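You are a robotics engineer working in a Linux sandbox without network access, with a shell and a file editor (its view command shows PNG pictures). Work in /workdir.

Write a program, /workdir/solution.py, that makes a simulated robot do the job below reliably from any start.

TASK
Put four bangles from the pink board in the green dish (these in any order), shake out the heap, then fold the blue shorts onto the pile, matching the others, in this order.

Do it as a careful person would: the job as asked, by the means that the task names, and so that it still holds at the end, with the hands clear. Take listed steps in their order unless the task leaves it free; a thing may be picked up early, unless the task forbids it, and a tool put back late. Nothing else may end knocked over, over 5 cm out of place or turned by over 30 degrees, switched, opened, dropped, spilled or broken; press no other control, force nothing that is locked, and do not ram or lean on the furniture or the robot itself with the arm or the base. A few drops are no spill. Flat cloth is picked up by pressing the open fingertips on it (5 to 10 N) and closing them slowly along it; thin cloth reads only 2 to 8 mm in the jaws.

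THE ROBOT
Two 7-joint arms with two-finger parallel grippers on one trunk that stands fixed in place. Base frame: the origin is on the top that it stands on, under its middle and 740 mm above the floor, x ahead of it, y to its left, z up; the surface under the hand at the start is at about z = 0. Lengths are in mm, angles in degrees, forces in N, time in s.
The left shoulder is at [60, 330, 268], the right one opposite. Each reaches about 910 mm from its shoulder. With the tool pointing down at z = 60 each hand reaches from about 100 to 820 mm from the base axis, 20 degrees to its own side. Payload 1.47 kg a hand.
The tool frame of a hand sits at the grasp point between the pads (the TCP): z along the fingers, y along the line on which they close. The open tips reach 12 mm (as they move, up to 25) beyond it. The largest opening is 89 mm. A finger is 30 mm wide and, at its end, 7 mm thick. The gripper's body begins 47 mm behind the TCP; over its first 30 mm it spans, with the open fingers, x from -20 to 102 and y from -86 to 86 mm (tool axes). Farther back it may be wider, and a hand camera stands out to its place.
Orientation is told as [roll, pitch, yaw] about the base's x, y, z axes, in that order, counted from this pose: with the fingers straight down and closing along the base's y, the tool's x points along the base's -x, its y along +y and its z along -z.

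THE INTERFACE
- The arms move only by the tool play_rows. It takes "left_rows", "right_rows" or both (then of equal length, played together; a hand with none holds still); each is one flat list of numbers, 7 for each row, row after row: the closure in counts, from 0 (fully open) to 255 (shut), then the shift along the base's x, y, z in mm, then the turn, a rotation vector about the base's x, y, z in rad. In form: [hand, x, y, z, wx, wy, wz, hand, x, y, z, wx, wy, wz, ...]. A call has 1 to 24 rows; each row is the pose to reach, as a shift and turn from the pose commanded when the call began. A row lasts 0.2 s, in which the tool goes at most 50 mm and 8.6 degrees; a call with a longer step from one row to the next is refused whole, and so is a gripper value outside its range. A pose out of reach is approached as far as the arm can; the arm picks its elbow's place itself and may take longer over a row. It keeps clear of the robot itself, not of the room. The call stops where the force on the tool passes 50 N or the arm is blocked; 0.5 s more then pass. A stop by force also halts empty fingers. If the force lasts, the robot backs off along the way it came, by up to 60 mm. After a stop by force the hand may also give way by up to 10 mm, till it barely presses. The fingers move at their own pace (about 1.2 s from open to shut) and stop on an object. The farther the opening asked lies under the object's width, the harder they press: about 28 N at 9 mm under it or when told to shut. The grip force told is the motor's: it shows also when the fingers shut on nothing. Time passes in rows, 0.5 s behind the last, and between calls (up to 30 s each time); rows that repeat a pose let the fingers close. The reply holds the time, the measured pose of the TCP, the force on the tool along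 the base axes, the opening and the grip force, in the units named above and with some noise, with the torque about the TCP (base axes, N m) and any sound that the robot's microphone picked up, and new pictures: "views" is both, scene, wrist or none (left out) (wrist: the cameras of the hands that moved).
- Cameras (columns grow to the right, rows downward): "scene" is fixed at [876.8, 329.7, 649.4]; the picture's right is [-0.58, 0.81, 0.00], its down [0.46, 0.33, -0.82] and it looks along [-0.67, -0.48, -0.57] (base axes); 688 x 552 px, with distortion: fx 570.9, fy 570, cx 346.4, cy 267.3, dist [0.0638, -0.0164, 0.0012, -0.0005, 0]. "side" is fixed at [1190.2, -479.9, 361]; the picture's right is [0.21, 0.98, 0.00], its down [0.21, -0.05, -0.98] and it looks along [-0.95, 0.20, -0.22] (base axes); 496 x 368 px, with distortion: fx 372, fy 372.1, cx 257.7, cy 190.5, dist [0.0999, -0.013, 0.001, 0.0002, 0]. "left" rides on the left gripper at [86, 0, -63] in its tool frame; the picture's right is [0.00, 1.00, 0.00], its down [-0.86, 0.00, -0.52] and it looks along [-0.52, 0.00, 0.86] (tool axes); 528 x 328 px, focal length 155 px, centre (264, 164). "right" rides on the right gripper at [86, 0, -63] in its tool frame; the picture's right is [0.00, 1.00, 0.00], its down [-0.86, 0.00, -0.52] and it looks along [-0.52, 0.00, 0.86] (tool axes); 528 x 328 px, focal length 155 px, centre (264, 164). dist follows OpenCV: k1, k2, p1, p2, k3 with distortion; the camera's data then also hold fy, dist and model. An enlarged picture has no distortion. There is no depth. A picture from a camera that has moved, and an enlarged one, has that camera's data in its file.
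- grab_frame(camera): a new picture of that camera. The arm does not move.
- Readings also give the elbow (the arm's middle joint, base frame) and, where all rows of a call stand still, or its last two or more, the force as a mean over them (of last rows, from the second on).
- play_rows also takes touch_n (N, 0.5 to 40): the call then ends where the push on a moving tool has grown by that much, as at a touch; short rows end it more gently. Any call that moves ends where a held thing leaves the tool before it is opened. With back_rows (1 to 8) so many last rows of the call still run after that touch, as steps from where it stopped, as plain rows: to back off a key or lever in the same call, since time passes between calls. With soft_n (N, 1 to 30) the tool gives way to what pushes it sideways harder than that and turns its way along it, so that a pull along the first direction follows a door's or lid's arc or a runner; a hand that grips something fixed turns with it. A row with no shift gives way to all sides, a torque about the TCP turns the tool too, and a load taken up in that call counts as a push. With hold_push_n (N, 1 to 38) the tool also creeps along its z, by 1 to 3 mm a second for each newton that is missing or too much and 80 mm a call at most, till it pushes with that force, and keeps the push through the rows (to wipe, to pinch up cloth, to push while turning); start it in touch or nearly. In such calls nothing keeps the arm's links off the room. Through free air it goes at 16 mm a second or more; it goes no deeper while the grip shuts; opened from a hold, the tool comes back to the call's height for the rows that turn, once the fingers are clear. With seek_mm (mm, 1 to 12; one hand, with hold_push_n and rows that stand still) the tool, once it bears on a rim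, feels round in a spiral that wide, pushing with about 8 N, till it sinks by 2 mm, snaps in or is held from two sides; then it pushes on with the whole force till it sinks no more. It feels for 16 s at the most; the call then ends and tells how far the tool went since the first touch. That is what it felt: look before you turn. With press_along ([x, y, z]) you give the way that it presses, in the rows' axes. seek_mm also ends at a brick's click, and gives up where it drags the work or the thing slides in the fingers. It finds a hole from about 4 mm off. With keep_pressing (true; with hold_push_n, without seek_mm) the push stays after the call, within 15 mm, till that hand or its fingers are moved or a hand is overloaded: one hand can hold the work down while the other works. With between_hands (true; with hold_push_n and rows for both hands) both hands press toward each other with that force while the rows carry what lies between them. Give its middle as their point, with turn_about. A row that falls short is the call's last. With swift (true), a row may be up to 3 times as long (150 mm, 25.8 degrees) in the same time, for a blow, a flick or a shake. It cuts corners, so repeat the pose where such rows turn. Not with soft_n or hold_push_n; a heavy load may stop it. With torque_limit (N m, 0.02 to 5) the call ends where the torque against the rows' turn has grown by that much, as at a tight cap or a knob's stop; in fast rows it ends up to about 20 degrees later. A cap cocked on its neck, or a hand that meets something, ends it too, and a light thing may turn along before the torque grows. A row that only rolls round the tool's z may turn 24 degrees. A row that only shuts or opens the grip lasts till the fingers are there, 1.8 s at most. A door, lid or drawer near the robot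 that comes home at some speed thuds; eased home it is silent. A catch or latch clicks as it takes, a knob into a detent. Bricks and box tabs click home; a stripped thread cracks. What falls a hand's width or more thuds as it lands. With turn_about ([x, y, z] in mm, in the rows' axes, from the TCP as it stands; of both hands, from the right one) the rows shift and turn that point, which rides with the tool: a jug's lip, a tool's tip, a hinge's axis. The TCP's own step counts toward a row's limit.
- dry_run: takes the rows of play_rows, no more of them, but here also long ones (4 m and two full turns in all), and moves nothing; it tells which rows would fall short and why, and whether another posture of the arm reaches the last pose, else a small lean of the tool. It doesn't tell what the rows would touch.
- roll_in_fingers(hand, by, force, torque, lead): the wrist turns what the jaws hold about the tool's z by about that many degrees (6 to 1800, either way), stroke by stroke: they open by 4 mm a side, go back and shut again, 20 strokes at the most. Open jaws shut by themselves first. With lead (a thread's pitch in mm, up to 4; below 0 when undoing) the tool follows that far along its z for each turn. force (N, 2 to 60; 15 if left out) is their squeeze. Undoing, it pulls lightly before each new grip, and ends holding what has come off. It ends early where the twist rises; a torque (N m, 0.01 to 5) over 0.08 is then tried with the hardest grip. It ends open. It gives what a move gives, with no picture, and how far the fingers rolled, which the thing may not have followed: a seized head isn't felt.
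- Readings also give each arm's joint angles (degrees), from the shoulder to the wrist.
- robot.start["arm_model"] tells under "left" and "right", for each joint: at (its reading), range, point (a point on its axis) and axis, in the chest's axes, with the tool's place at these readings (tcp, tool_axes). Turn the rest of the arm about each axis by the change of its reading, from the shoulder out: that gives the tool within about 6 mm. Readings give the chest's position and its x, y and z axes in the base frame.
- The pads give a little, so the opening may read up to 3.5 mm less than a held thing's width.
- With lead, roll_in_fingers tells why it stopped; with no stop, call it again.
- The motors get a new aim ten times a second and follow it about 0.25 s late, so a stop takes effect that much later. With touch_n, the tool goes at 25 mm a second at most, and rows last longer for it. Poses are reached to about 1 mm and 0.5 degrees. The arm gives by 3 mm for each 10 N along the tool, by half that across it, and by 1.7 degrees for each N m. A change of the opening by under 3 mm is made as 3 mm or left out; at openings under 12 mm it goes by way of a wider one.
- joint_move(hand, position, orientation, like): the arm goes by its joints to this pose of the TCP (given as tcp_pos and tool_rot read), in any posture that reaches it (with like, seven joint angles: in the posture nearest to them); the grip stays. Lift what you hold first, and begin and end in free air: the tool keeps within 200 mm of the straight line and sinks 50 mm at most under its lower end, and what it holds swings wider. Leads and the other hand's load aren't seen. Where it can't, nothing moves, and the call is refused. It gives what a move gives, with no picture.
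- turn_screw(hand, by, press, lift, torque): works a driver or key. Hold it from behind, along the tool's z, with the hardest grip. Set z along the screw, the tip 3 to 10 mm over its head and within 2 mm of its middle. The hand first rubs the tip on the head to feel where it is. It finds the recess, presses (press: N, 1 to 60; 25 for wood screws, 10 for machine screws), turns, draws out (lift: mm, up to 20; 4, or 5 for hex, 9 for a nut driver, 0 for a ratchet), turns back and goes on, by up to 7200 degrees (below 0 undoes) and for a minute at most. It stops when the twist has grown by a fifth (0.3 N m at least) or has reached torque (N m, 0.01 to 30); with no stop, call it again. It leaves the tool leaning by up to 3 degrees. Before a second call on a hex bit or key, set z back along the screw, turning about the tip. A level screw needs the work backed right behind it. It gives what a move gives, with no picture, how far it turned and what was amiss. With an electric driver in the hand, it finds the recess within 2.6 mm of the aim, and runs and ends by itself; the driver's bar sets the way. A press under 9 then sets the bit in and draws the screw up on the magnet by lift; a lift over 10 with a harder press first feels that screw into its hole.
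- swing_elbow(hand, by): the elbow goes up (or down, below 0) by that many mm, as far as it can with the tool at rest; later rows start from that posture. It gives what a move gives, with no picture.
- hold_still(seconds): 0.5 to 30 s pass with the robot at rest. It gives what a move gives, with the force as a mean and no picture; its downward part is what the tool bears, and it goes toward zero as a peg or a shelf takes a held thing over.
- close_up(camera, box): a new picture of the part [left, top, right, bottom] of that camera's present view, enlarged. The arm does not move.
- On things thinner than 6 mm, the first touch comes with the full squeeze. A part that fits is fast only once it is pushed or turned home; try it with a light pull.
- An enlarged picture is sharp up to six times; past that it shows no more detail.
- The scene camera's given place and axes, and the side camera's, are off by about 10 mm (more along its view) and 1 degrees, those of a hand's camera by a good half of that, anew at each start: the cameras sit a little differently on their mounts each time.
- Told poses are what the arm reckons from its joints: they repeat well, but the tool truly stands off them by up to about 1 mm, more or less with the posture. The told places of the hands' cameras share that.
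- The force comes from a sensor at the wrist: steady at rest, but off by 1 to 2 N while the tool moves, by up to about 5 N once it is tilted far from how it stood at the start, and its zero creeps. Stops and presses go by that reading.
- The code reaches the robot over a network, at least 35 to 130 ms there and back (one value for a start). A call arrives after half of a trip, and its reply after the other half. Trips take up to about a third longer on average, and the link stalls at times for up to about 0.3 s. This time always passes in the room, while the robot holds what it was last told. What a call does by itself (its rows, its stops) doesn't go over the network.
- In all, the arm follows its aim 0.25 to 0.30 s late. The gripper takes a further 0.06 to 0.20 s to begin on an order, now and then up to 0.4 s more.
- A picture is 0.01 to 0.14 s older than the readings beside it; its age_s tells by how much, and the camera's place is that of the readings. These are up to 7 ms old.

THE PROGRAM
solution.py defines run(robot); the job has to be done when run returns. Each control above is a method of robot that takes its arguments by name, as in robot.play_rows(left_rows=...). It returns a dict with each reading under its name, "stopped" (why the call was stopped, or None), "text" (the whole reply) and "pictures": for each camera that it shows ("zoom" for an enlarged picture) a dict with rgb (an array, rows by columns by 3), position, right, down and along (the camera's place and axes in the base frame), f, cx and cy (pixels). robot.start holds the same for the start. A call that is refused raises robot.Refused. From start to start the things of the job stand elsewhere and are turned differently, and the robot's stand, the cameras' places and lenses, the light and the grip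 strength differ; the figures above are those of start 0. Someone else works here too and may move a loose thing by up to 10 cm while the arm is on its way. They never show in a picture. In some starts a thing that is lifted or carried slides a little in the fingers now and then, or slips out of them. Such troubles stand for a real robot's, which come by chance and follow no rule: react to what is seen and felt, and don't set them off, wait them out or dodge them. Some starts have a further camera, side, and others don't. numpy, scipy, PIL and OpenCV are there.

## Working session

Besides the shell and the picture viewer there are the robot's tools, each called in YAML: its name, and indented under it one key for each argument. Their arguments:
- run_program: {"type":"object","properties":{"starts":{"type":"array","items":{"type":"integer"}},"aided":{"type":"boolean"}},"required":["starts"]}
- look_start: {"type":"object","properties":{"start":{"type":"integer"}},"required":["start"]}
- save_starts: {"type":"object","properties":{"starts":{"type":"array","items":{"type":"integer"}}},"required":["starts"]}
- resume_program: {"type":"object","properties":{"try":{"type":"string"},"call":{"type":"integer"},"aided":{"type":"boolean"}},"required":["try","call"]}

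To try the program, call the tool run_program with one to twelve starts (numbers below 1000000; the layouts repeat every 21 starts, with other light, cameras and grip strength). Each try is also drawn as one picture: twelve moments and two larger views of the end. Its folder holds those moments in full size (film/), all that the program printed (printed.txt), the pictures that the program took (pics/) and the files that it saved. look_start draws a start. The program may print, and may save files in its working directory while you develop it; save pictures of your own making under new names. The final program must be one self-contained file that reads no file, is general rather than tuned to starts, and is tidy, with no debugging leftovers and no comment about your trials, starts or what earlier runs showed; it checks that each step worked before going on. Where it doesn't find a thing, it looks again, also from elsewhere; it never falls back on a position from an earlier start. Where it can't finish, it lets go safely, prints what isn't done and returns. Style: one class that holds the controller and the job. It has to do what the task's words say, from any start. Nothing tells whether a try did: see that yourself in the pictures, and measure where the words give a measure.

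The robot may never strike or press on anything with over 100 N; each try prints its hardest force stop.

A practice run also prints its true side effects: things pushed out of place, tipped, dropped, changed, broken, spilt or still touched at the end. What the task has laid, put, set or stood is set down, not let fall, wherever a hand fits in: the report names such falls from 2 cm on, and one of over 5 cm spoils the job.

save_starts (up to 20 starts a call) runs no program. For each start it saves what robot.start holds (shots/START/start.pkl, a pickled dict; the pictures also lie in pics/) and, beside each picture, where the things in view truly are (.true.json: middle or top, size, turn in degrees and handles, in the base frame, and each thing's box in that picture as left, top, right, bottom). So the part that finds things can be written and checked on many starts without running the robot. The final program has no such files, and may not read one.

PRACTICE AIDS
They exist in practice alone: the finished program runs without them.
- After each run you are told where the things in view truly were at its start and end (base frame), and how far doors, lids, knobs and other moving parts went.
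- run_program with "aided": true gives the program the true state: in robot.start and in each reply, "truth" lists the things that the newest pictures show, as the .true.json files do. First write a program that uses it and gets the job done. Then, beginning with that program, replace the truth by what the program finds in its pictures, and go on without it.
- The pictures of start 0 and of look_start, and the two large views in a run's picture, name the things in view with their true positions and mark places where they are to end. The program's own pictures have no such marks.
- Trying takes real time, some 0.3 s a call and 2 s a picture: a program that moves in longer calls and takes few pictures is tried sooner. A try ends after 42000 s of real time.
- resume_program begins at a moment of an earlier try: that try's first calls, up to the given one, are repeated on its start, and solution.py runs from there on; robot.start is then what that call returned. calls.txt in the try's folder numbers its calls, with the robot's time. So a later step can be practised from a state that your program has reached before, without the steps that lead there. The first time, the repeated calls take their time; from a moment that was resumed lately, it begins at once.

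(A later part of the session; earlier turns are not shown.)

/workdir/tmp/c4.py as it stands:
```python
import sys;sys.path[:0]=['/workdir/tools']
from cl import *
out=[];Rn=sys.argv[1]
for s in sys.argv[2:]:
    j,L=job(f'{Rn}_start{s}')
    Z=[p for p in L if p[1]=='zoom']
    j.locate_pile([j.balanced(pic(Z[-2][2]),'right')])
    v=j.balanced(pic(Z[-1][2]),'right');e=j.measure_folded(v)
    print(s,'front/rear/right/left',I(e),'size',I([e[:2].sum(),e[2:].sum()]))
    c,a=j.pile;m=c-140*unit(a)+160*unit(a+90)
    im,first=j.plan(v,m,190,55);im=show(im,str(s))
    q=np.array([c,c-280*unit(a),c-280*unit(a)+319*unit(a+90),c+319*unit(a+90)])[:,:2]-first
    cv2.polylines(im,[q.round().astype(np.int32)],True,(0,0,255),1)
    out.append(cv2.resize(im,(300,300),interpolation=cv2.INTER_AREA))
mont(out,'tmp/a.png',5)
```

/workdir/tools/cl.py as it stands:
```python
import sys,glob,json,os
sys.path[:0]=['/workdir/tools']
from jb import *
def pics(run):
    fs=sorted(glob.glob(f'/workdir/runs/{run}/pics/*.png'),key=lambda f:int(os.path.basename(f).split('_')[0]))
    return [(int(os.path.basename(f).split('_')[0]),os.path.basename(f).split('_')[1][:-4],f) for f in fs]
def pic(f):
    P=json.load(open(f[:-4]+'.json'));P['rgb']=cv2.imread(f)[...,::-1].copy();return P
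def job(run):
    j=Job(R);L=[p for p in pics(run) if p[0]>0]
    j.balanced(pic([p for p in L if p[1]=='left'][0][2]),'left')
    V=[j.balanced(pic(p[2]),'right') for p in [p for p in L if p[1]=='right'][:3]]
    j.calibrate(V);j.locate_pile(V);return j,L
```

run_program:
  starts: [87,88,89,90,91,92,93,94,95,96,97,98]

```text
start 87: the program ran to its end; ended at 310 s after 209 calls; force stops 0; side effects: none; picture: runs/080_start87/film.png
truly, at the start (base frame, mm): bangle middle [527.0, -122.0, 15.0], turned 119.0 degrees; keep dish top [482.0, 121.0, 10.0], turned 87.0 degrees; bangle middle [543.0, -23.0, 15.0], turned 15.0 degrees; bangle middle [427.0, -14.0, 15.0], turned -93.0 degrees; bangle middle [426.0, -96.0, 15.0], turned -93.0 degrees; blue denim shorts middle [143.0, -727.0, 33.0], its own corners (two of the hem, then the upper outer ends) [[99.0, -812.0, 2.0], [201.0, -752.0, 1.0], [182.0, -689.0, 3.0], [5.0, -715.0, 6.0]], the middle of its top edge [142.0, -622.0, 1.0], 24% lying open; folded cream shorts middle [241.0, 52.0, 34.0], turned 88.0 degrees; folded black shorts middle [249.0, 50.0, 15.0], turned 85.0 degrees; pink board middle [326.0, 40.0, 3.0], turned 87.0 degrees; green dish middle [482.0, 121.0, 19.0], turned 87.0 degrees
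truly, at the end (base frame, mm): bangle middle [518.0, 151.0, 19.0], turned 159.0 degrees; keep dish top [483.0, 121.0, 10.0], turned 87.0 degrees; bangle middle [454.0, 154.0, 19.0], turned 15.0 degrees; bangle middle [514.0, 90.0, 19.0], turned -48.0 degrees; bangle middle [452.0, 93.0, 19.0], turned 121.0 degrees; blue denim shorts middle [250.0, 36.0, 58.0], its own corners (two of the hem, then the upper outer ends) [[180.0, 194.0, 70.0], [212.0, 182.0, 45.0], [139.0, 100.0, 67.0], [109.0, 88.0, 60.0]], the middle of its top edge [117.0, -78.0, 68.0], 28% lying open; folded cream shorts middle [241.0, 52.0, 34.0], turned 88.0 degrees; folded black shorts middle [249.0, 50.0, 15.0], turned 85.0 degrees; yellow small plug middle [341.0, 395.0, 6.0], turned 90.0 degrees; yellow wide plug middle [340.0, 455.0, 6.0], turned 90.0 degrees; pink board middle [326.0, 40.0, 3.0], turned 87.0 degrees; yellow lead middle [459.0, 425.0, 2.0]; white small plug middle [339.0, 509.0, 6.0], turned 90.0 degrees; white wide plug middle [340.0, 569.0, 6.0], turned 90.0 degrees; green dish middle [483.0, 121.0, 19.0], turned 87.0 degrees
The bangles are in the dish and the shorts lie folded on the pile.

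start 88: the program ran to its end; ended at 359 s after 227 calls; force stops 0; side effects: none; picture: runs/080_start88/film.png
truly, at the start (base frame, mm): bangle middle [429.0, -249.0, 9.0], turned 140.0 degrees; keep dish top [464.0, 177.0, 10.0], turned 94.0 degrees; bangle middle [521.0, -43.0, 15.0], turned -86.0 degrees; bangle middle [425.0, 36.0, 15.0], turned -86.0 degrees; bangle middle [547.0, 45.0, 15.0], turned -112.0 degrees; blue denim shorts middle [115.0, -661.0, 33.0], its own corners (two of the hem, then the upper outer ends) [[43.0, -723.0, 1.0], [160.0, -706.0, 1.0], [166.0, -640.0, 3.0], [-8.0, -598.0, 6.0]], the middle of its top edge [153.0, -563.0, 1.0], 24% lying open; green dish middle [464.0, 177.0, 19.0], turned 94.0 degrees; pink board middle [318.0, 77.0, 3.0], turned 94.0 degrees; folded cream shorts middle [232.0, 79.0, 34.0], turned 95.0 degrees; folded black shorts middle [241.0, 85.0, 15.0], turned 92.0 degrees
truly, at the end (base frame, mm): bangle middle [493.0, 211.0, 19.0], turned -127.0 degrees; keep dish top [464.0, 177.0, 10.0], turned 94.0 degrees; bangle middle [431.0, 207.0, 19.0], turned -107.0 degrees; bangle middle [498.0, 150.0, 19.0], turned -86.0 degrees; bangle middle [435.0, 145.0, 19.0], turned 140.0 degrees; blue denim shorts middle [233.0, 67.0, 55.0], its own corners (two of the hem, then the upper outer ends) [[124.0, 173.0, 83.0], [161.0, 185.0, 45.0], [119.0, 95.0, 80.0], [90.0, 93.0, 63.0]], the middle of its top edge [117.0, -52.0, 58.0], 28% lying open; folded cream shorts middle [232.0, 79.0, 34.0], turned 95.0 degrees; folded black shorts middle [241.0, 85.0, 15.0], turned 92.0 degrees; yellow small plug middle [341.0, 395.0, 6.0], turned 90.0 degrees; yellow wide plug middle [340.0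, 455.0, 6.0], turned 90.0 degrees; pink board middle [318.0, 78.0, 3.0], turned 94.0 degrees; yellow lead middle [459.0, 425.0, 2.0]; white small plug middle [339.0, 509.0, 6.0], turned 90.0 degrees; green dish middle [464.0, 177.0, 19.0], turned 94.0 degrees; white wide plug middle [340.0, 569.0, 6.0], turned 90.0 degrees
truly, parts that move: pink mailer front wall turns from 90 (shut) to 0 (open) degrees: 0 at the start, 0 to 0 on the way, 0 at the end; pink mailer right front ear turns from 90 (shut) to 0 (open) degrees: -0 at the start, -0 to -0 on the way, -0 at the end; pink mailer left front ear turns from 90 (shut) to 0 (open) degrees: -0 at the start, -0 to -0 on the way, -0 at the end; pink mailer right outer wall turns from 90 (shut) to 0 (open) degrees: 0 at the start, 0 to 0 on the way, 0 at the end; pink mailer left inner wall turns from 90 (shut) to 0 (open) degrees: 0 at the start, 0 to 0 on the way, 0 at the end; pink mailer left wall top turns from 90 (shut) to 0 (open) degrees: 0 at the start, 0 to 0 on the way, 0 at the end; pink mailer left outer wall turns from 90 (shut) to 0 (open) degrees: 0 at the start, 0 to 0 on the way, 0 at the end; pink mailer right wall top turns from 90 (shut) to 0 (open) degrees: 0 at the start, 0 to 0 on the way, 0 at the end
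The bangles are in the dish and the shorts lie folded on the pile.

start 89: the program ran to its end; ended at 318 s after 213 calls; force stops 0; side effects: none; picture: runs/080_start89/film.png
truly, at the start (base frame, mm): bangle middle [516.0, 38.0, 15.0], turned -89.0 degrees; keep dish top [477.0, 178.0, 10.0], turned 91.0 degrees; bangle middle [522.0, -45.0, 15.0], turned -89.0 degrees; bangle middle [401.0, -269.0, 9.0], turned 169.0 degrees; bangle middle [430.0, 39.0, 15.0], turned -89.0 degrees; blue denim shorts middle [174.0, -789.0, 27.0], its own corners (two of the hem, then the upper outer ends) [[87.0, -826.0, -1.0], [206.0, -830.0, -14.0], [229.0, -781.0, 3.0], [72.0, -692.0, 6.0]], the middle of its top edge [237.0, -702.0, 1.0], 23% lying open; folded cream shorts middle [240.0, 92.0, 34.0], turned 92.0 degrees; folded black shorts middle [249.0, 95.0, 15.0], turned 89.0 degrees; pink board middle [326.0, 86.0, 3.0], turned 91.0 degrees; green dish middle [477.0, 178.0, 19.0], turned 91.0 degrees
truly, at the end (base frame, mm): bangle middle [509.0, 209.0, 19.0], turned -87.0 degrees; keep dish top [477.0, 178.0, 10.0], turned 91.0 degrees; bangle middle [446.0, 209.0, 19.0], turned -87.0 degrees; bangle middle [510.0, 147.0, 19.0], turned -89.0 degrees; bangle middle [447.0, 147.0, 19.0], turned 171.0 degrees; blue denim shorts middle [249.0, 77.0, 55.0], its own corners (two of the hem, then the upper outer ends) [[169.0, 223.0, 77.0], [190.0, 239.0, 47.0], [114.0, 124.0, 69.0], [101.0, 80.0, 55.0]], the middle of its top edge [119.0, -44.0, 77.0], 31% lying open; folded cream shorts middle [240.0, 92.0, 34.0], turned 92.0 degrees; folded black shorts middle [249.0, 95.0, 15.0], turned 89.0 degrees; yellow small plug middle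 [341.0, 395.0, 6.0], turned 90.0 degrees; yellow wide plug middle [340.0, 455.0, 6.0], turned 90.0 degrees; pink board middle [326.0, 86.0, 3.0], turned 91.0 degrees; yellow lead middle [459.0, 425.0, 2.0]; white small plug middle [339.0, 509.0, 6.0], turned 90.0 degrees; green dish middle [477.0, 178.0, 19.0], turned 91.0 degrees; white wide plug middle [340.0, 569.0, 6.0], turned 90.0 degrees
truly, parts that move: pink mailer front wall turns from 90 (shut) to 0 (open) degrees: 0 at the start, 0 to 0 on the way, 0 at the end; pink mailer right front ear turns from 90 (shut) to 0 (open) degrees: -0 at the start, -0 to -0 on the way, -0 at the end; pink mailer left front ear turns from 90 (shut) to 0 (open) degrees: -0 at the start, -0 to -0 on the way, -0 at the end; pink mailer left inner wall turns from 90 (shut) to 0 (open) degrees: 0 at the start, 0 to 0 on the way, 0 at the end; pink mailer left outer wall turns from 90 (shut) to 0 (open) degrees: 0 at the start, 0 to 0 on the way, 0 at the end; pink mailer right outer wall turns from 90 (shut) to 0 (open) degrees: 0 at the start, 0 to 0 on the way, 0 at the end; pink mailer right inner wall turns from 90 (shut) to 0 (open) degrees: 0 at the start, 0 to 0 on the way, 0 at the end
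The bangles are in the dish and the shorts lie folded on the pile.

start 90: the program ran to its end; ended at 320 s after 215 calls; force stops 0; side effects: none; picture: runs/080_start90/film.png
truly, at the start (base frame, mm): bangle middle [564.0, 55.0, 15.0], turned 175.0 degrees; keep dish top [479.0, 171.0, 10.0], turned 93.0 degrees; bangle middle [533.0, -50.0, 15.0], turned -87.0 degrees; bangle middle [414.0, -273.0, 9.0], turned -2.0 degrees; bangle middle [438.0, 31.0, 15.0], turned -87.0 degrees; blue denim shorts middle [98.0, -720.0, 33.0], its own corners (two of the hem, then the upper outer ends) [[54.0, -805.0, 1.0], [156.0, -746.0, 1.0], [137.0, -682.0, 3.0], [-40.0, -708.0, 6.0]], the middle of its top edge [97.0, -615.0, 1.0], 24% lying open; folded cream shorts middle [245.0, 77.0, 34.0], turned 94.0 degrees; pink board middle [331.0, 74.0, 3.0], turned 93.0 degrees; folded black shorts middle [254.0, 83.0, 15.0], turned 91.0 degrees; green dish middle [479.0, 171.0, 19.0], turned 93.0 degrees
truly, at the end (base frame, mm): bangle middle [509.0, 204.0, 19.0], turned 177.0 degrees; keep dish top [479.0, 171.0, 10.0], turned 93.0 degrees; bangle middle [446.0, 200.0, 19.0], turned -81.0 degrees; bangle middle [512.0, 141.0, 19.0], turned -89.0 degrees; bangle middle [450.0, 138.0, 19.0], turned 0.0 degrees; blue denim shorts middle [253.0, 64.0, 56.0], its own corners (two of the hem, then the upper outer ends) [[155.0, 193.0, 76.0], [186.0, 203.0, 46.0], [125.0, 117.0, 80.0], [115.0, 94.0, 63.0]], the middle of its top edge [130.0, -48.0, 58.0], 29% lying open; folded cream shorts middle [246.0, 77.0, 34.0], turned 94.0 degrees; folded black shorts middle [254.0, 83.0, 15.0], turned 91.0 degrees; yellow small plug middle [341.0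, 395.0, 6.0], turned 90.0 degrees; yellow wide plug middle [340.0, 455.0, 6.0], turned 90.0 degrees; pink board middle [331.0, 74.0, 3.0], turned 93.0 degrees; yellow lead middle [459.0, 425.0, 2.0]; white small plug middle [339.0, 509.0, 6.0], turned 90.0 degrees; green dish middle [479.0, 171.0, 19.0], turned 93.0 degrees; white wide plug middle [340.0, 569.0, 6.0], turned 90.0 degrees
truly, parts that move: pink mailer front wall turns from 90 (shut) to 0 (open) degrees: 0 at the start, 0 to 0 on the way, 0 at the end; pink mailer right front ear turns from 90 (shut) to 0 (open) degrees: -0 at the start, -0 to -0 on the way, -0 at the end; pink mailer left front ear turns from 90 (shut) to 0 (open) degrees: -0 at the start, -0 to -0 on the way, -0 at the end; pink mailer left inner wall turns from 90 (shut) to 0 (open) degrees: 0 at the start, 0 to 0 on the way, 0 at the end; pink mailer left wall top turns from 90 (shut) to 0 (open) degrees: 0 at the start, 0 to 0 on the way, 0 at the end; pink mailer left outer wall turns from 90 (shut) to 0 (open) degrees: 0 at the start, 0 to 0 on the way, 0 at the end; pink mailer right outer wall turns from 90 (shut) to 0 (open) degrees: 0 at the start, 0 to 0 on the way, 0 at the end; pink mailer right wall top turns from 90 (shut) to 0 (open) degrees: 0 at the start, 0 to 0 on the way, 0 at the end
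The bangles are in the dish and the shorts lie folded on the pile.

start 91: the program ran to its end; ended at 329 s after 208 calls; force stops 0; side effects: none; picture: runs/080_start91/film.png
truly, at the start (base frame, mm): bangle middle [428.0, -74.0, 15.0], turned -92.0 degrees; keep dish top [480.0, 144.0, 10.0], turned 88.0 degrees; bangle middle [536.0, -79.0, 15.0], turned 91.0 degrees; bangle middle [427.0, 8.0, 15.0], turned -92.0 degrees; bangle middle [526.0, 16.0, 15.0], turned -70.0 degrees; blue denim shorts middle [166.0, -776.0, 30.0], its own corners (two of the hem, then the upper outer ends) [[79.0, -813.0, 2.0], [196.0, -830.0, -5.0], [221.0, -770.0, 3.0], [67.0, -679.0, 6.0]], the middle of its top edge [232.0, -693.0, 1.0], 24% lying open; green dish middle [480.0, 144.0, 19.0], turned 88.0 degrees; pink board middle [325.0, 60.0, 3.0], turned 88.0 degrees; folded cream shorts middle [240.0, 70.0, 34.0], turned 89.0 degrees; folded black shorts middle [249.0, 70.0, 15.0], turned 87.0 degrees
truly, at the end (base frame, mm): bangle middle [514.0, 175.0, 19.0], turned -72.0 degrees; keep dish top [480.0, 144.0, 10.0], turned 88.0 degrees; bangle middle [453.0, 177.0, 19.0], turned -106.0 degrees; bangle middle [512.0, 113.0, 19.0], turned -46.0 degrees; bangle middle [450.0, 114.0, 19.0], turned 94.0 degrees; blue denim shorts middle [248.0, 56.0, 58.0], its own corners (two of the hem, then the upper outer ends) [[170.0, 180.0, 77.0], [196.0, 211.0, 49.0], [139.0, 124.0, 80.0], [108.0, 94.0, 51.0]], the middle of its top edge [117.0, -52.0, 66.0], 27% lying open; folded cream shorts middle [240.0, 70.0, 34.0], turned 89.0 degrees; folded black shorts middle [249.0, 70.0, 15.0], turned 87.0 degrees; yellow small plug middle [341.0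, 395.0, 6.0], turned 90.0 degrees; yellow wide plug middle [340.0, 455.0, 6.0], turned 90.0 degrees; pink board middle [325.0, 60.0, 3.0], turned 88.0 degrees; yellow lead middle [459.0, 425.0, 2.0]; white small plug middle [339.0, 509.0, 6.0], turned 90.0 degrees; green dish middle [480.0, 144.0, 19.0], turned 88.0 degrees; white wide plug middle [340.0, 569.0, 6.0], turned 90.0 degrees
truly, parts that move: pink mailer front wall turns from 90 (shut) to 0 (open) degrees: 0 at the start, 0 to 0 on the way, 0 at the end; pink mailer left front ear turns from 90 (shut) to 0 (open) degrees: -0 at the start, -0 to -0 on the way, -0 at the end; pink mailer right front ear turns from 90 (shut) to 0 (open) degrees: -0 at the start, -0 to -0 on the way, -0 at the end
The bangles are in the dish and the shorts lie folded on the pile.

start 92: the program ran to its end; ended at 351 s after 216 calls; force stops 0; side effects: none; picture: runs/080_start92/film.png
truly, at the start (base frame, mm): bangle middle [426.0, -56.0, 15.0], turned -84.0 degrees; keep dish top [459.0, 86.0, 10.0], turned 96.0 degrees; bangle middle [517.0, -38.0, 15.0], turned -74.0 degrees; bangle middle [544.0, -143.0, 15.0], turned 36.0 degrees; bangle middle [395.0, -342.0, 9.0], turned -135.0 degrees; blue denim shorts middle [107.0, -794.0, 33.0], its own corners (two of the hem, then the upper outer ends) [[29.0, -850.0, 1.0], [147.0, -843.0, 1.0], [159.0, -777.0, 3.0], [-11.0, -721.0, 6.0]], the middle of its top edge [153.0, -700.0, 1.0], 24% lying open; folded cream shorts middle [232.0, -22.0, 34.0], turned 98.0 degrees; pink board middle [318.0, -20.0, 3.0], turned 96.0 degrees; folded black shorts middle [240.0, -19.0, 15.0], turned 95.0 degrees; green dish middle [459.0, 86.0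, 19.0], turned 96.0 degrees
truly, at the end (base frame, mm): bangle middle [488.0, 122.0, 19.0], turned -73.0 degrees; keep dish top [459.0, 86.0, 10.0], turned 96.0 degrees; bangle middle [426.0, 115.0, 19.0], turned -84.0 degrees; bangle middle [496.0, 59.0, 19.0], turned 37.0 degrees; bangle middle [434.0, 53.0, 19.0], turned -134.0 degrees; blue denim shorts middle [244.0, -32.0, 57.0], its own corners (two of the hem, then the upper outer ends) [[148.0, 110.0, 67.0], [169.0, 108.0, 45.0], [116.0, 23.0, 67.0], [93.0, -30.0, 49.0]], the middle of its top edge [127.0, -156.0, 67.0], 29% lying open; folded cream shorts middle [232.0, -22.0, 34.0], turned 98.0 degrees; folded black shorts middle [240.0, -19.0, 15.0], turned 95.0 degrees; yellow wide plug middle [340.0, 355.0, 6.0], turned 90.0 degrees; yellow small plug middle [341.0, 295.0, 6.0], turned 90.0 degrees; white small plug middle [339.0, 409.0, 6.0], turned 90.0 degrees; white wide plug middle [340.0, 469.0, 6.0], turned 90.0 degrees; yellow lead middle [459.0, 325.0, 2.0]; pink board middle [318.0, -20.0, 3.0], turned 96.0 degrees; white lead middle [460.0, 439.0, 2.0]; wiring chart middle [95.0, 622.0, 172.0], turned 89.0 degrees
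The bangles are in the dish and the shorts lie folded on the pile.

start 93: the program ran to its end; ended at 310 s after 209 calls; force stops 0; side effects: none; picture: runs/080_start93/film.png
truly, at the start (base frame, mm): bangle middle [518.0, -243.0, 9.0], turned 116.0 degrees; keep dish top [462.0, 159.0, 10.0], turned 94.0 degrees; bangle middle [425.0, 18.0, 15.0], turned -86.0 degrees; bangle middle [550.0, -99.0, 13.0], turned -110.0 degrees; bangle middle [511.0, 22.0, 15.0], turned -86.0 degrees; blue denim shorts middle [197.0, -739.0, 33.0], its own corners (two of the hem, then the upper outer ends) [[130.0, -808.0, 2.0], [245.0, -780.0, 1.0], [246.0, -714.0, 3.0], [69.0, -688.0, 6.0]], the middle of its top edge [226.0, -639.0, 1.0], 24% lying open; pink board middle [318.0, 58.0, 3.0], turned 94.0 degrees; green dish middle [462.0, 159.0, 19.0], turned 94.0 degrees; folded cream shorts middle [232.0, 58.0, 34.0], turned 96.0 degrees; folded black shorts middle [240.0, 63.0, 15.0], turned 93.0 degrees
truly, at the end (base frame, mm): bangle middle [493.0, 194.0, 19.0], turned -88.0 degrees; keep dish top [462.0, 159.0, 10.0], turned 94.0 degrees; bangle middle [430.0, 189.0, 19.0], turned -85.0 degrees; bangle middle [498.0, 132.0, 19.0], turned -106.0 degrees; bangle middle [435.0, 127.0, 19.0], turned 121.0 degrees; blue denim shorts middle [246.0, 48.0, 57.0], its own corners (two of the hem, then the upper outer ends) [[142.0, 180.0, 70.0], [181.0, 182.0, 45.0], [124.0, 100.0, 73.0], [105.0, 64.0, 50.0]], the middle of its top edge [128.0, -75.0, 67.0], 29% lying open; folded cream shorts middle [232.0, 59.0, 34.0], turned 96.0 degrees; folded black shorts middle [240.0, 63.0, 15.0], turned 93.0 degrees; yellow small plug middle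 [341.0, 395.0, 6.0], turned 90.0 degrees; yellow wide plug middle [340.0, 455.0, 6.0], turned 90.0 degrees; pink board middle [318.0, 58.0, 3.0], turned 94.0 degrees; yellow lead middle [459.0, 425.0, 2.0]; white small plug middle [339.0, 509.0, 6.0], turned 90.0 degrees; green dish middle [462.0, 159.0, 19.0], turned 94.0 degrees; white wide plug middle [340.0, 569.0, 6.0], turned 90.0 degrees
truly, parts that move: pink mailer front wall turns from 90 (shut) to 0 (open) degrees: 0 at the start, 0 to 0 on the way, 0 at the end; pink mailer right front ear turns from 90 (shut) to 0 (open) degrees: -0 at the start, -0 to -0 on the way, -0 at the end; pink mailer left front ear turns from 90 (shut) to 0 (open) degrees: -0 at the start, -0 to -0 on the way, -0 at the end; pink mailer left wall top turns from 90 (shut) to 0 (open) degrees: 0 at the start, 0 to 0 on the way, 0 at the end; pink mailer left inner wall turns from 90 (shut) to 0 (open) degrees: 0 at the start, 0 to 0 on the way, 0 at the end; pink mailer left outer wall turns from 90 (shut) to 0 (open) degrees: 0 at the start, 0 to 0 on the way, 0 at the end; pink mailer right outer wall turns from 90 (shut) to 0 (open) degrees: 0 at the start, 0 to 0 on the way, 0 at the end; pink mailer right wall top turns from 90 (shut) to 0 (open) degrees: 0 at the start, 0 to 0 on the way, 0 at the end
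The bangles are in the dish and the shorts lie folded on the pile.

start 94: the program ran to its end; ended at 318 s after 205 calls; force stops 0; side effects: none; picture: runs/080_start94/film.png
truly, at the start (base frame, mm): bangle middle [412.0, -311.0, 9.0], turned -72.0 degrees; keep dish top [497.0, 123.0, 10.0], turned 89.0 degrees; bangle middle [447.0, -14.0, 15.0], turned -91.0 degrees; bangle middle [537.0, -101.0, 15.0], turned -91.0 degrees; bangle middle [546.0, -4.0, 15.0], turned 18.0 degrees; blue denim shorts middle [196.0, -817.0, 30.0], its own corners (two of the hem, then the upper outer ends) [[136.0, -885.0, -12.0], [248.0, -853.0, 1.0], [243.0, -786.0, 3.0], [64.0, -775.0, 6.0]], the middle of its top edge [218.0, -713.0, 1.0], 24% lying open; pink board middle [344.0, 35.0, 3.0], turned 89.0 degrees; green dish middle [497.0, 123.0, 19.0], turned 89.0 degrees; folded cream shorts middle [258.0, 44.0, 34.0], turned 90.0 degrees; folded black shorts middle [268.0, 45.0, 15.0], turned 88.0 degrees
truly, at the end (base frame, mm): bangle middle [530.0, 157.0, 19.0], turned 20.0 degrees; keep dish top [497.0, 123.0, 10.0], turned 89.0 degrees; bangle middle [466.0, 156.0, 19.0], turned -87.0 degrees; bangle middle [530.0, 94.0, 19.0], turned -90.0 degrees; bangle middle [464.0, 91.0, 19.0], turned -71.0 degrees; blue denim shorts middle [261.0, 32.0, 57.0], its own corners (two of the hem, then the upper outer ends) [[174.0, 176.0, 63.0], [224.0, 149.0, 45.0], [135.0, 97.0, 71.0], [125.0, 74.0, 53.0]], the middle of its top edge [128.0, -78.0, 71.0], 28% lying open; folded cream shorts middle [258.0, 44.0, 34.0], turned 90.0 degrees; folded black shorts middle [268.0, 45.0, 15.0], turned 88.0 degrees; yellow small plug middle [341.0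, 345.0, 6.0], turned 90.0 degrees; yellow wide plug middle [340.0, 405.0, 6.0], turned 90.0 degrees; white small plug middle [339.0, 459.0, 6.0], turned 90.0 degrees; pink board middle [344.0, 36.0, 3.0], turned 89.0 degrees; yellow lead middle [459.0, 375.0, 2.0]; white wide plug middle [340.0, 519.0, 6.0], turned 90.0 degrees; white lead middle [460.0, 489.0, 2.0]
truly, parts that move: pink mailer front wall turns from 90 (shut) to 0 (open) degrees: 0 at the start, 0 to 0 on the way, 0 at the end; pink mailer right front ear turns from 90 (shut) to 0 (open) degrees: -0 at the start, -0 to -0 on the way, -0 at the end; pink mailer left front ear turns from 90 (shut) to 0 (open) degrees: -0 at the start, -0 to -0 on the way, -0 at the end; pink mailer left inner wall turns from 90 (shut) to 0 (open) degrees: 0 at the start, 0 to 0 on the way, 0 at the end; pink mailer left wall top turns from 90 (shut) to 0 (open) degrees: 0 at the start, 0 to 0 on the way, 0 at the end; pink mailer left outer wall turns from 90 (shut) to 0 (open) degrees: 0 at the start, 0 to 0 on the way, 0 at the end; pink mailer right outer wall turns from 90 (shut) to 0 (open) degrees: 0 at the start, 0 to 0 on the way, 0 at the end; pink mailer right inner wall turns from 90 (shut) to 0 (open) degrees: 0 at the start, 0 to 0 on the way, 0 at the end
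The bangles are in the dish and the shorts lie folded on the pile.

start 95: the program ran to its end; ended at 319 s after 212 calls; force stops 0; side effects: none; picture: runs/080_start95/film.png
truly, at the start (base frame, mm): bangle middle [462.0, -340.0, 9.0], turned 117.0 degrees; keep dish top [461.0, 50.0, 10.0], turned 93.0 degrees; bangle middle [547.0, -88.0, 15.0], turned -128.0 degrees; bangle middle [421.0, -91.0, 15.0], turned -87.0 degrees; bangle middle [550.0, -183.0, 15.0], turned -141.0 degrees; blue denim shorts middle [230.0, -821.0, 33.0], its own corners (two of the hem, then the upper outer ends) [[180.0, -903.0, 1.0], [286.0, -851.0, 1.0], [272.0, -786.0, 3.0], [93.0, -800.0, 6.0]], the middle of its top edge [236.0, -717.0, 1.0], 24% lying open; folded cream shorts middle [229.0, -47.0, 34.0], turned 95.0 degrees; pink board middle [315.0, -49.0, 3.0], turned 93.0 degrees; green dish middle [461.0, 50.0, 19.0], turned 93.0 degrees; folded black shorts middle [237.0, -41.0, 15.0], turned 92.0 degrees
truly, at the end (base frame, mm): bangle middle [492.0, 84.0, 19.0], turned -130.0 degrees; keep dish top [461.0, 50.0, 10.0], turned 93.0 degrees; bangle middle [430.0, 81.0, 19.0], turned -127.0 degrees; bangle middle [496.0, 22.0, 19.0], turned -142.0 degrees; bangle middle [433.0, 19.0, 19.0], turned 118.0 degrees; blue denim shorts middle [242.0, -59.0, 56.0], its own corners (two of the hem, then the upper outer ends) [[167.0, 98.0, 67.0], [190.0, 73.0, 45.0], [109.0, -6.0, 65.0], [93.0, -54.0, 52.0]], the middle of its top edge [124.0, -186.0, 66.0], 29% lying open; folded cream shorts middle [229.0, -47.0, 34.0], turned 95.0 degrees; folded black shorts middle [237.0, -41.0, 15.0], turned 92.0 degrees; yellow wide plug middle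 [340.0, 355.0, 6.0], turned 90.0 degrees; yellow small plug middle [341.0, 295.0, 6.0], turned 90.0 degrees; white small plug middle [339.0, 409.0, 6.0], turned 90.0 degrees; white wide plug middle [340.0, 469.0, 6.0], turned 90.0 degrees; yellow lead middle [459.0, 325.0, 2.0]; pink board middle [315.0, -49.0, 3.0], turned 93.0 degrees; white lead middle [460.0, 439.0, 2.0]; wiring chart middle [95.0, 621.0, 172.0], turned 89.0 degrees
truly, parts that move: pink mailer front wall turns from 90 (shut) to 0 (open) degrees: 0 at the start, 0 to 0 on the way, 0 at the end; pink mailer left front ear turns from 90 (shut) to 0 (open) degrees: -0 at the start, -0 to -0 on the way, -0 at the end; pink mailer right front ear turns from 90 (shut) to 0 (open) degrees: -0 at the start, -0 to -0 on the way, -0 at the end; pink mailer left inner wall turns from 90 (shut) to 0 (open) degrees: 0 at the start, 0 to 0 on the way, 0 at the end; pink mailer left outer wall turns from 90 (shut) to 0 (open) degrees: 0 at the start, 0 to 0 on the way, 0 at the end; pink mailer left wall top turns from 90 (shut) to 0 (open) degrees: 0 at the start, 0 to 0 on the way, 0 at the end; pink mailer right outer wall turns from 90 (shut) to 0 (open) degrees: 0 at the start, 0 to 0 on the way, 0 at the end; pink mailer right wall top turns from 90 (shut) to 0 (open) degrees: 0 at the start, 0 to 0 on the way, 0 at the end
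The bangles are in the dish and the shorts lie folded on the pile.

start 96: the program ran to its end; ended at 2534 s after 1757 calls; force stops 0; side effects: none; picture: runs/080_start96/film.png
truly, at the start (base frame, mm): bangle middle [531.0, -229.0, 15.0], turned 29.0 degrees; keep dish top [495.0, 10.0, 10.0], turned 88.0 degrees; bangle middle [419.0, -339.0, 9.0], turned -60.0 degrees; bangle middle [582.0, -120.0, 15.0], turned -165.0 degrees; bangle middle [442.0, -126.0, 15.0], turned -92.0 degrees; blue denim shorts middle [220.0, -822.0, 33.0], its own corners (two of the hem, then the upper outer ends) [[132.0, -859.0, 1.0], [249.0, -879.0, 1.0], [275.0, -817.0, 3.0], [122.0, -725.0, 6.0]], the middle of its top edge [287.0, -741.0, 1.0], 24% lying open; green dish middle [495.0, 10.0, 19.0], turned 88.0 degrees; pink board middle [340.0, -75.0, 3.0], turned 88.0 degrees; folded cream shorts middle [254.0, -65.0, 34.0], turned 90.0 degrees; folded black shorts middle [264.0, -65.0, 15.0], turned 87.0 degrees
truly, at the end (base frame, mm): bangle middle [526.0, 41.0, 19.0], turned -132.0 degrees; keep dish top [495.0, 10.0, 10.0], turned 88.0 degrees; bangle middle [462.0, 41.0, 19.0], turned -156.0 degrees; bangle middle [524.0, -22.0, 19.0], turned 21.0 degrees; bangle middle [461.0, -21.0, 19.0], turned -60.0 degrees; blue denim shorts middle [210.0, -641.0, 18.0], its own corners (two of the hem, then the upper outer ends) [[243.0, -420.0, 6.0], [483.0, -613.0, 2.0], [103.0, -605.0, 6.0], [-7.0, -765.0, 9.0]], the middle of its top edge [27.0, -732.0, 7.0], 46% lying open; yellow wide plug middle [340.0, 355.0, 6.0], turned 90.0 degrees; yellow small plug middle [341.0, 295.0, 6.0], turned 90.0 degrees; white small plug middle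 [339.0, 409.0, 6.0], turned 90.0 degrees; yellow lead middle [459.0, 325.0, 2.0]
with the shorts: the halves do not lie together
going straight, as the joint move was refused: it found no way there; nothing moved
going straight, as the joint move was refused: it found no way there; nothing moved
with the shorts: the shorts do not lie open
with the shorts: the waistband's other end was not caught
with the waistband: the hands do not hold the waistband's ends
with the shorts: stopped in row 20 (right hand): the held thing left the tool; the commanded pose is now the measured one
with the shorts: the waistband's other end was not caught
going straight, as the joint move was refused: it found no way there; nothing moved
with the waistband: the hands do not hold the waistband's ends
with the shorts: the shorts do not lie open
with the shorts: the waistband's other end was not caught
with the shorts: stopped in row 3 (right hand): the held thing left the tool; the commanded pose is now the measured one
with the shorts: the shorts do not lie open
with the shorts: the shorts do not lie open
with the shorts: the shorts do not lie open
with the shorts: the waistband's other end was not caught
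with the shorts: the shorts do not lie open
with the waistband: the hands do not hold the waistband's ends
with the waistband: the hands do not hold the waistband's ends
with the shorts: the hands do not hold the waistband's ends
Not done: folding the shorts onto the pile (no attempt at the shorts came out right).

start 97: the program ran to its end; ended at 307 s after 212 calls; force stops 0; side effects: none; picture: runs/080_start97/film.png
truly, at the start (base frame, mm): bangle middle [427.0, 5.0, 15.0], turned -83.0 degrees; keep dish top [458.0, 148.0, 10.0], turned 97.0 degrees; bangle middle [528.0, -68.0, 15.0], turned -83.0 degrees; bangle middle [482.0, -272.0, 9.0], turned -159.0 degrees; bangle middle [531.0, 20.0, 15.0], turned 166.0 degrees; blue denim shorts middle [137.0, -642.0, 33.0], its own corners (two of the hem, then the upper outer ends) [[80.0, -719.0, 1.0], [191.0, -677.0, 1.0], [182.0, -611.0, 3.0], [3.0, -608.0, 6.0]], the middle of its top edge [153.0, -539.0, 1.0], 24% lying open; folded cream shorts middle [232.0, 36.0, 34.0], turned 98.0 degrees; pink board middle [318.0, 39.0, 3.0], turned 97.0 degrees; folded black shorts middle [240.0, 38.0, 15.0], turned 96.0 degrees; green dish middle [458.0, 148.0, 19.0], turned 97.0 degrees
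truly, at the end (base frame, mm): bangle middle [486.0, 185.0, 19.0], turned -125.0 degrees; keep dish top [458.0, 148.0, 10.0], turned 97.0 degrees; bangle middle [423.0, 177.0, 19.0], turned 169.0 degrees; bangle middle [493.0, 122.0, 19.0], turned -82.0 degrees; bangle middle [431.0, 115.0, 19.0], turned -159.0 degrees; blue denim shorts middle [244.0, 28.0, 57.0], its own corners (two of the hem, then the upper outer ends) [[139.0, 165.0, 67.0], [171.0, 162.0, 45.0], [119.0, 68.0, 72.0], [109.0, 48.0, 50.0]], the middle of its top edge [133.0, -113.0, 62.0], 29% lying open; folded cream shorts middle [232.0, 36.0, 34.0], turned 98.0 degrees; folded black shorts middle [240.0, 38.0, 15.0], turned 96.0 degrees; yellow small plug middle [341.0, 395.0, 6.0], turned 90.0 degrees; yellow wide plug middle [340.0, 455.0, 6.0], turned 90.0 degrees; pink board middle [318.0, 40.0, 3.0], turned 97.0 degrees; yellow lead middle [459.0, 425.0, 2.0]; white small plug middle [339.0, 509.0, 6.0], turned 90.0 degrees; green dish middle [458.0, 148.0, 19.0], turned 97.0 degrees; white wide plug middle [340.0, 569.0, 6.0], turned 90.0 degrees
The bangles are in the dish and the shorts lie folded on the pile.

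start 98: the program ran to its end; ended at 334 s after 210 calls; force stops 0; side effects: none; picture: runs/080_start98/film.png
truly, at the start (base frame, mm): bangle middle [415.0, -108.0, 15.0], turned -94.0 degrees; keep dish top [472.0, 26.0, 10.0], turned 86.0 degrees; bangle middle [448.0, -338.0, 9.0], turned -88.0 degrees; bangle middle [544.0, -106.0, 15.0], turned 93.0 degrees; bangle middle [542.0, -221.0, 14.0], turned 32.0 degrees; blue denim shorts middle [122.0, -752.0, 33.0], its own corners (two of the hem, then the upper outer ends) [[52.0, -817.0, 1.0], [168.0, -797.0, 1.0], [173.0, -730.0, 3.0], [-2.0, -693.0, 6.0]], the middle of its top edge [158.0, -654.0, 1.0], 24% lying open; green dish middle [472.0, 26.0, 19.0], turned 86.0 degrees; pink board middle [315.0, -54.0, 3.0], turned 86.0 degrees; folded cream shorts middle [230.0, -41.0, 34.0], turned 87.0 degrees; folded black shorts middle [238.0, -43.0, 15.0], turned 85.0 degrees
truly, at the end (base frame, mm): bangle middle [505.0, 56.0, 19.0], turned -135.0 degrees; keep dish top [472.0, 26.0, 10.0], turned 86.0 degrees; bangle middle [444.0, 61.0, 19.0], turned 97.0 degrees; bangle middle [502.0, -7.0, 19.0], turned 32.0 degrees; bangle middle [439.0, -1.0, 19.0], turned -87.0 degrees; blue denim shorts middle [239.0, -59.0, 56.0], its own corners (two of the hem, then the upper outer ends) [[175.0, 105.0, 65.0], [197.0, 94.0, 45.0], [124.0, 4.0, 71.0], [96.0, -28.0, 51.0]], the middle of its top edge [115.0, -173.0, 65.0], 29% lying open; folded cream shorts middle [230.0, -41.0, 34.0], turned 87.0 degrees; folded black shorts middle [238.0, -43.0, 15.0], turned 85.0 degrees; yellow wide plug middle [340.0, 355.0, 6.0], turned 90.0 degrees; yellow small plug middle [341.0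, 295.0, 6.0], turned 90.0 degrees; white small plug middle [339.0, 409.0, 6.0], turned 90.0 degrees; white wide plug middle [340.0, 469.0, 6.0], turned 90.0 degrees; yellow lead middle [459.0, 325.0, 2.0]; pink board middle [315.0, -54.0, 3.0], turned 86.0 degrees; white lead middle [460.0, 439.0, 2.0]
truly, parts that move: pink mailer front wall turns from 90 (shut) to 0 (open) degrees: 0 at the start, 0 to 0 on the way, 0 at the end; pink mailer left front ear turns from 90 (shut) to 0 (open) degrees: -0 at the start, -0 to -0 on the way, -0 at the end; pink mailer right front ear turns from 90 (shut) to 0 (open) degrees: -0 at the start, -0 to -0 on the way, -0 at the end; pink mailer left outer wall turns from 90 (shut) to 0 (open) degrees: 0 at the start, 0 to 0 on the way, 0 at the end; pink mailer left inner wall turns from 90 (shut) to 0 (open) degrees: 0 at the start, 0 to 0 on the way, 0 at the end; pink mailer left wall top turns from 90 (shut) to 0 (open) degrees: 0 at the start, 0 to 0 on the way, 0 at the end; pink mailer right outer wall turns from 90 (shut) to 0 (open) degrees: 0 at the start, 0 to 0 on the way, 0 at the end; pink mailer right wall top turns from 90 (shut) to 0 (open) degrees: 0 at the start, 0 to 0 on the way, 0 at the end
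The bangles are in the dish and the shorts lie folded on the pile.
```

```bash
cd /workdir; cmp solution.py src/job_079.py && cmp solution.py runs/080_start87/solution.py && echo same; timeout 120 python3 tmp/c4.py 080 87 88 89 90 91 92 93 94 95 97 98
```

```text
same
87 front/rear/right/left [1, -4, -9, -11] size [-3, -21]
88 front/rear/right/left [-5, 1, -3, -18] size [-4, -21]
89 front/rear/right/left [-1, 1, 0, 6] size [1, 6]
90 front/rear/right/left [4, -10, -4, -7] size [-6, -11]
91 front/rear/right/left [2, -2, -7, -11] size [0, -17]
92 front/rear/right/left [4, 2, -6, -11] size [6, -18]
93 front/rear/right/left [4, -7, -11, -5] size [-3, -16]
94 front/rear/right/left [-2, -3, -13, -12] size [-5, -25]
95 front/rear/right/left [11, -1, -5, 1] size [11, -4]
97 front/rear/right/left [1, -10, -6, -3] size [-9, -9]
98 front/rear/right/left [6, -3, 1, -4] size [4, -4]
```

View /workdir/runs/080_start96/film.png

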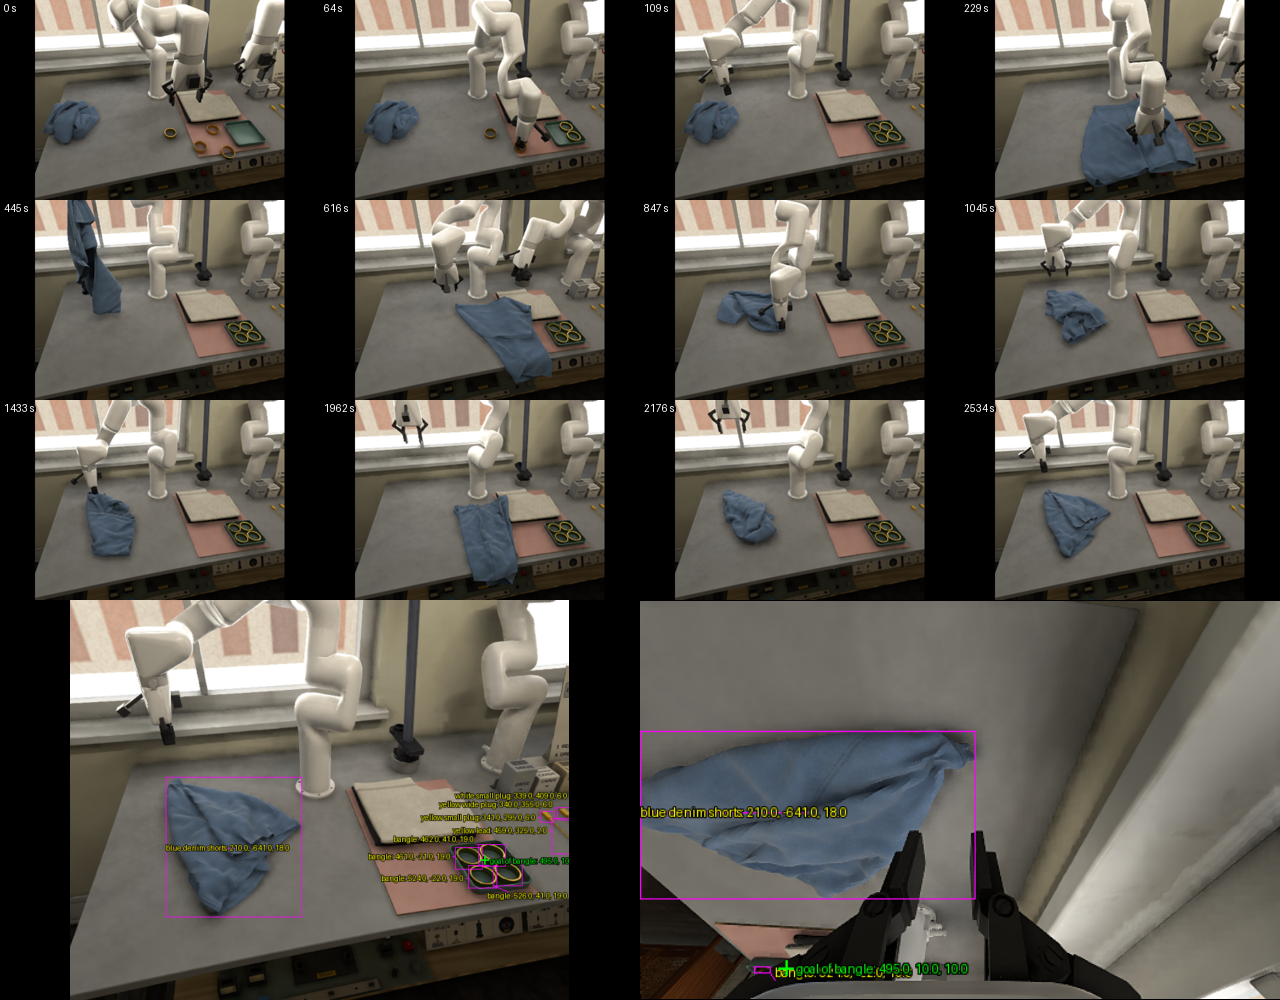

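View /workdir/tmp/a.png

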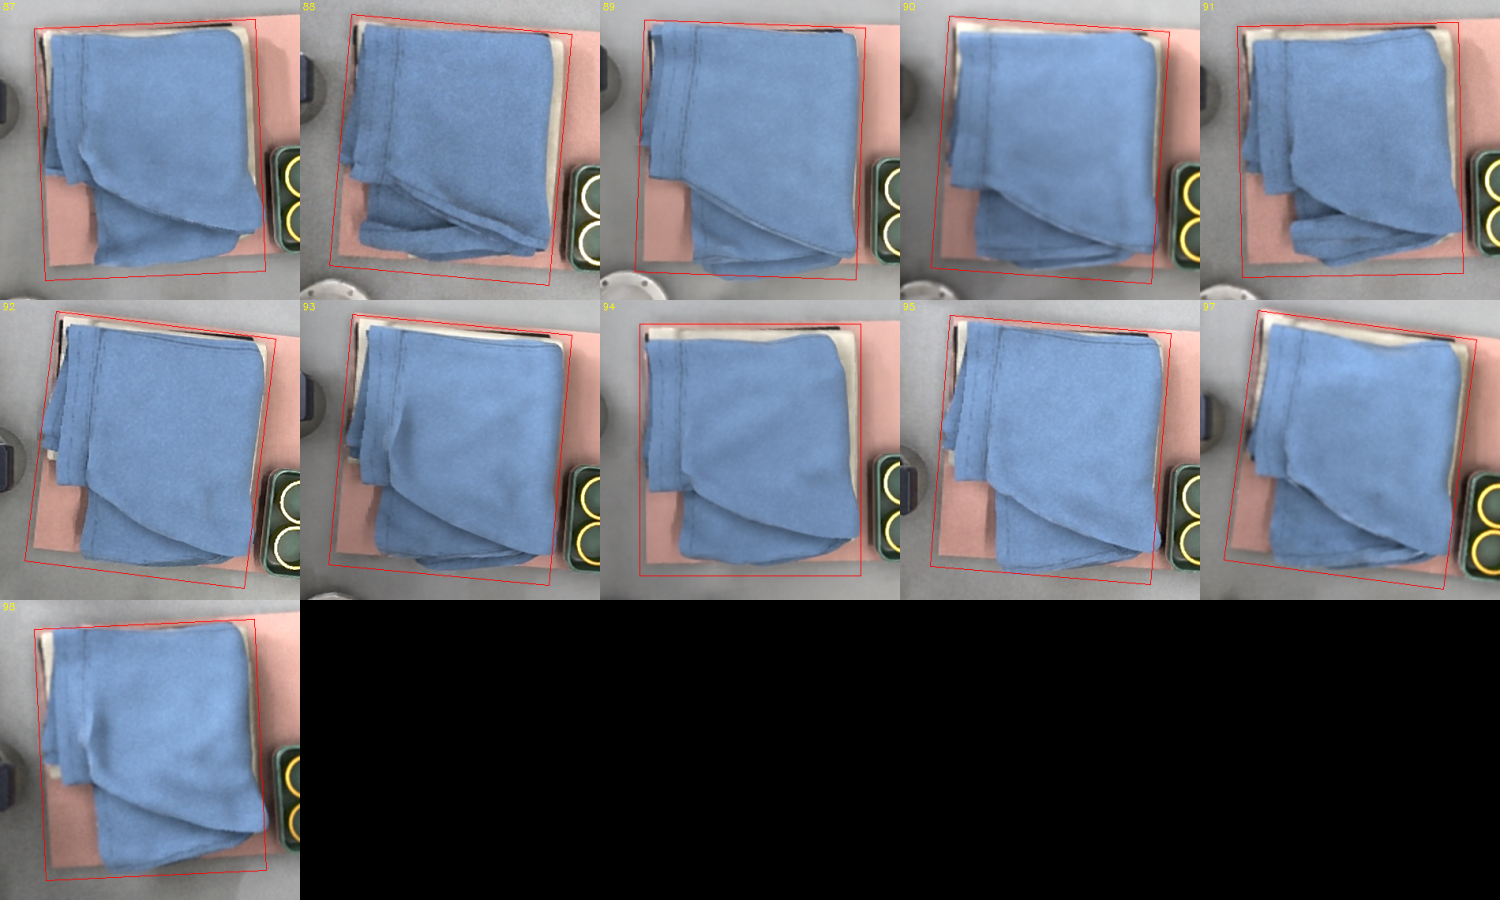

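```bash
cd /workdir; cat tmp/c4.py
```

```text
import sys;sys.path[:0]=['/workdir/tools']
from cl import *
out=[];Rn=sys.argv[1]
for s in sys.argv[2:]:
    j,L=job(f'{Rn}_start{s}')
    Z=[p for p in L if p[1]=='zoom']
    j.locate_pile([j.balanced(pic(Z[-2][2]),'right')])
    v=j.balanced(pic(Z[-1][2]),'right');e=j.measure_folded(v)
    print(s,'front/rear/right/left',I(e),'size',I([e[:2].sum(),e[2:].sum()]))
    c,a=j.pile;m=c-140*unit(a)+160*unit(a+90)
    im,first=j.plan(v,m,190,55);im=show(im,str(s))
    q=np.array([c,c-280*unit(a),c-280*unit(a)+319*unit(a+90),c+319*unit(a+90)])[:,:2]-first
    cv2.polylines(im,[q.round().astype(np.int32)],True,(0,0,255),1)
    out.append(cv2.resize(im,(300,300),interpolation=cv2.INTER_AREA))
mont(out,'tmp/a.png',5)
```

```bash
cd /workdir; sed "s/I(e),'size',I(\[e\[:2\].sum(),e\[2:\].sum()\])/e.round(1),'size',e[:2].sum().round(1),e[2:].sum().round(1)/; s#tmp/a.png#tmp/b.png#" tmp/c4.py > tmp/c5.py; timeout 60 python3 tmp/c5.py 080 94; cmp solution.py runs/080_start94/solution.py && echo "solution.py is the file that was run"
```

```text
94 front/rear/right/left [ -1.8  -3.1 -13.  -12. ] size -4.9 -25.1
solution.py is the file that was run
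```

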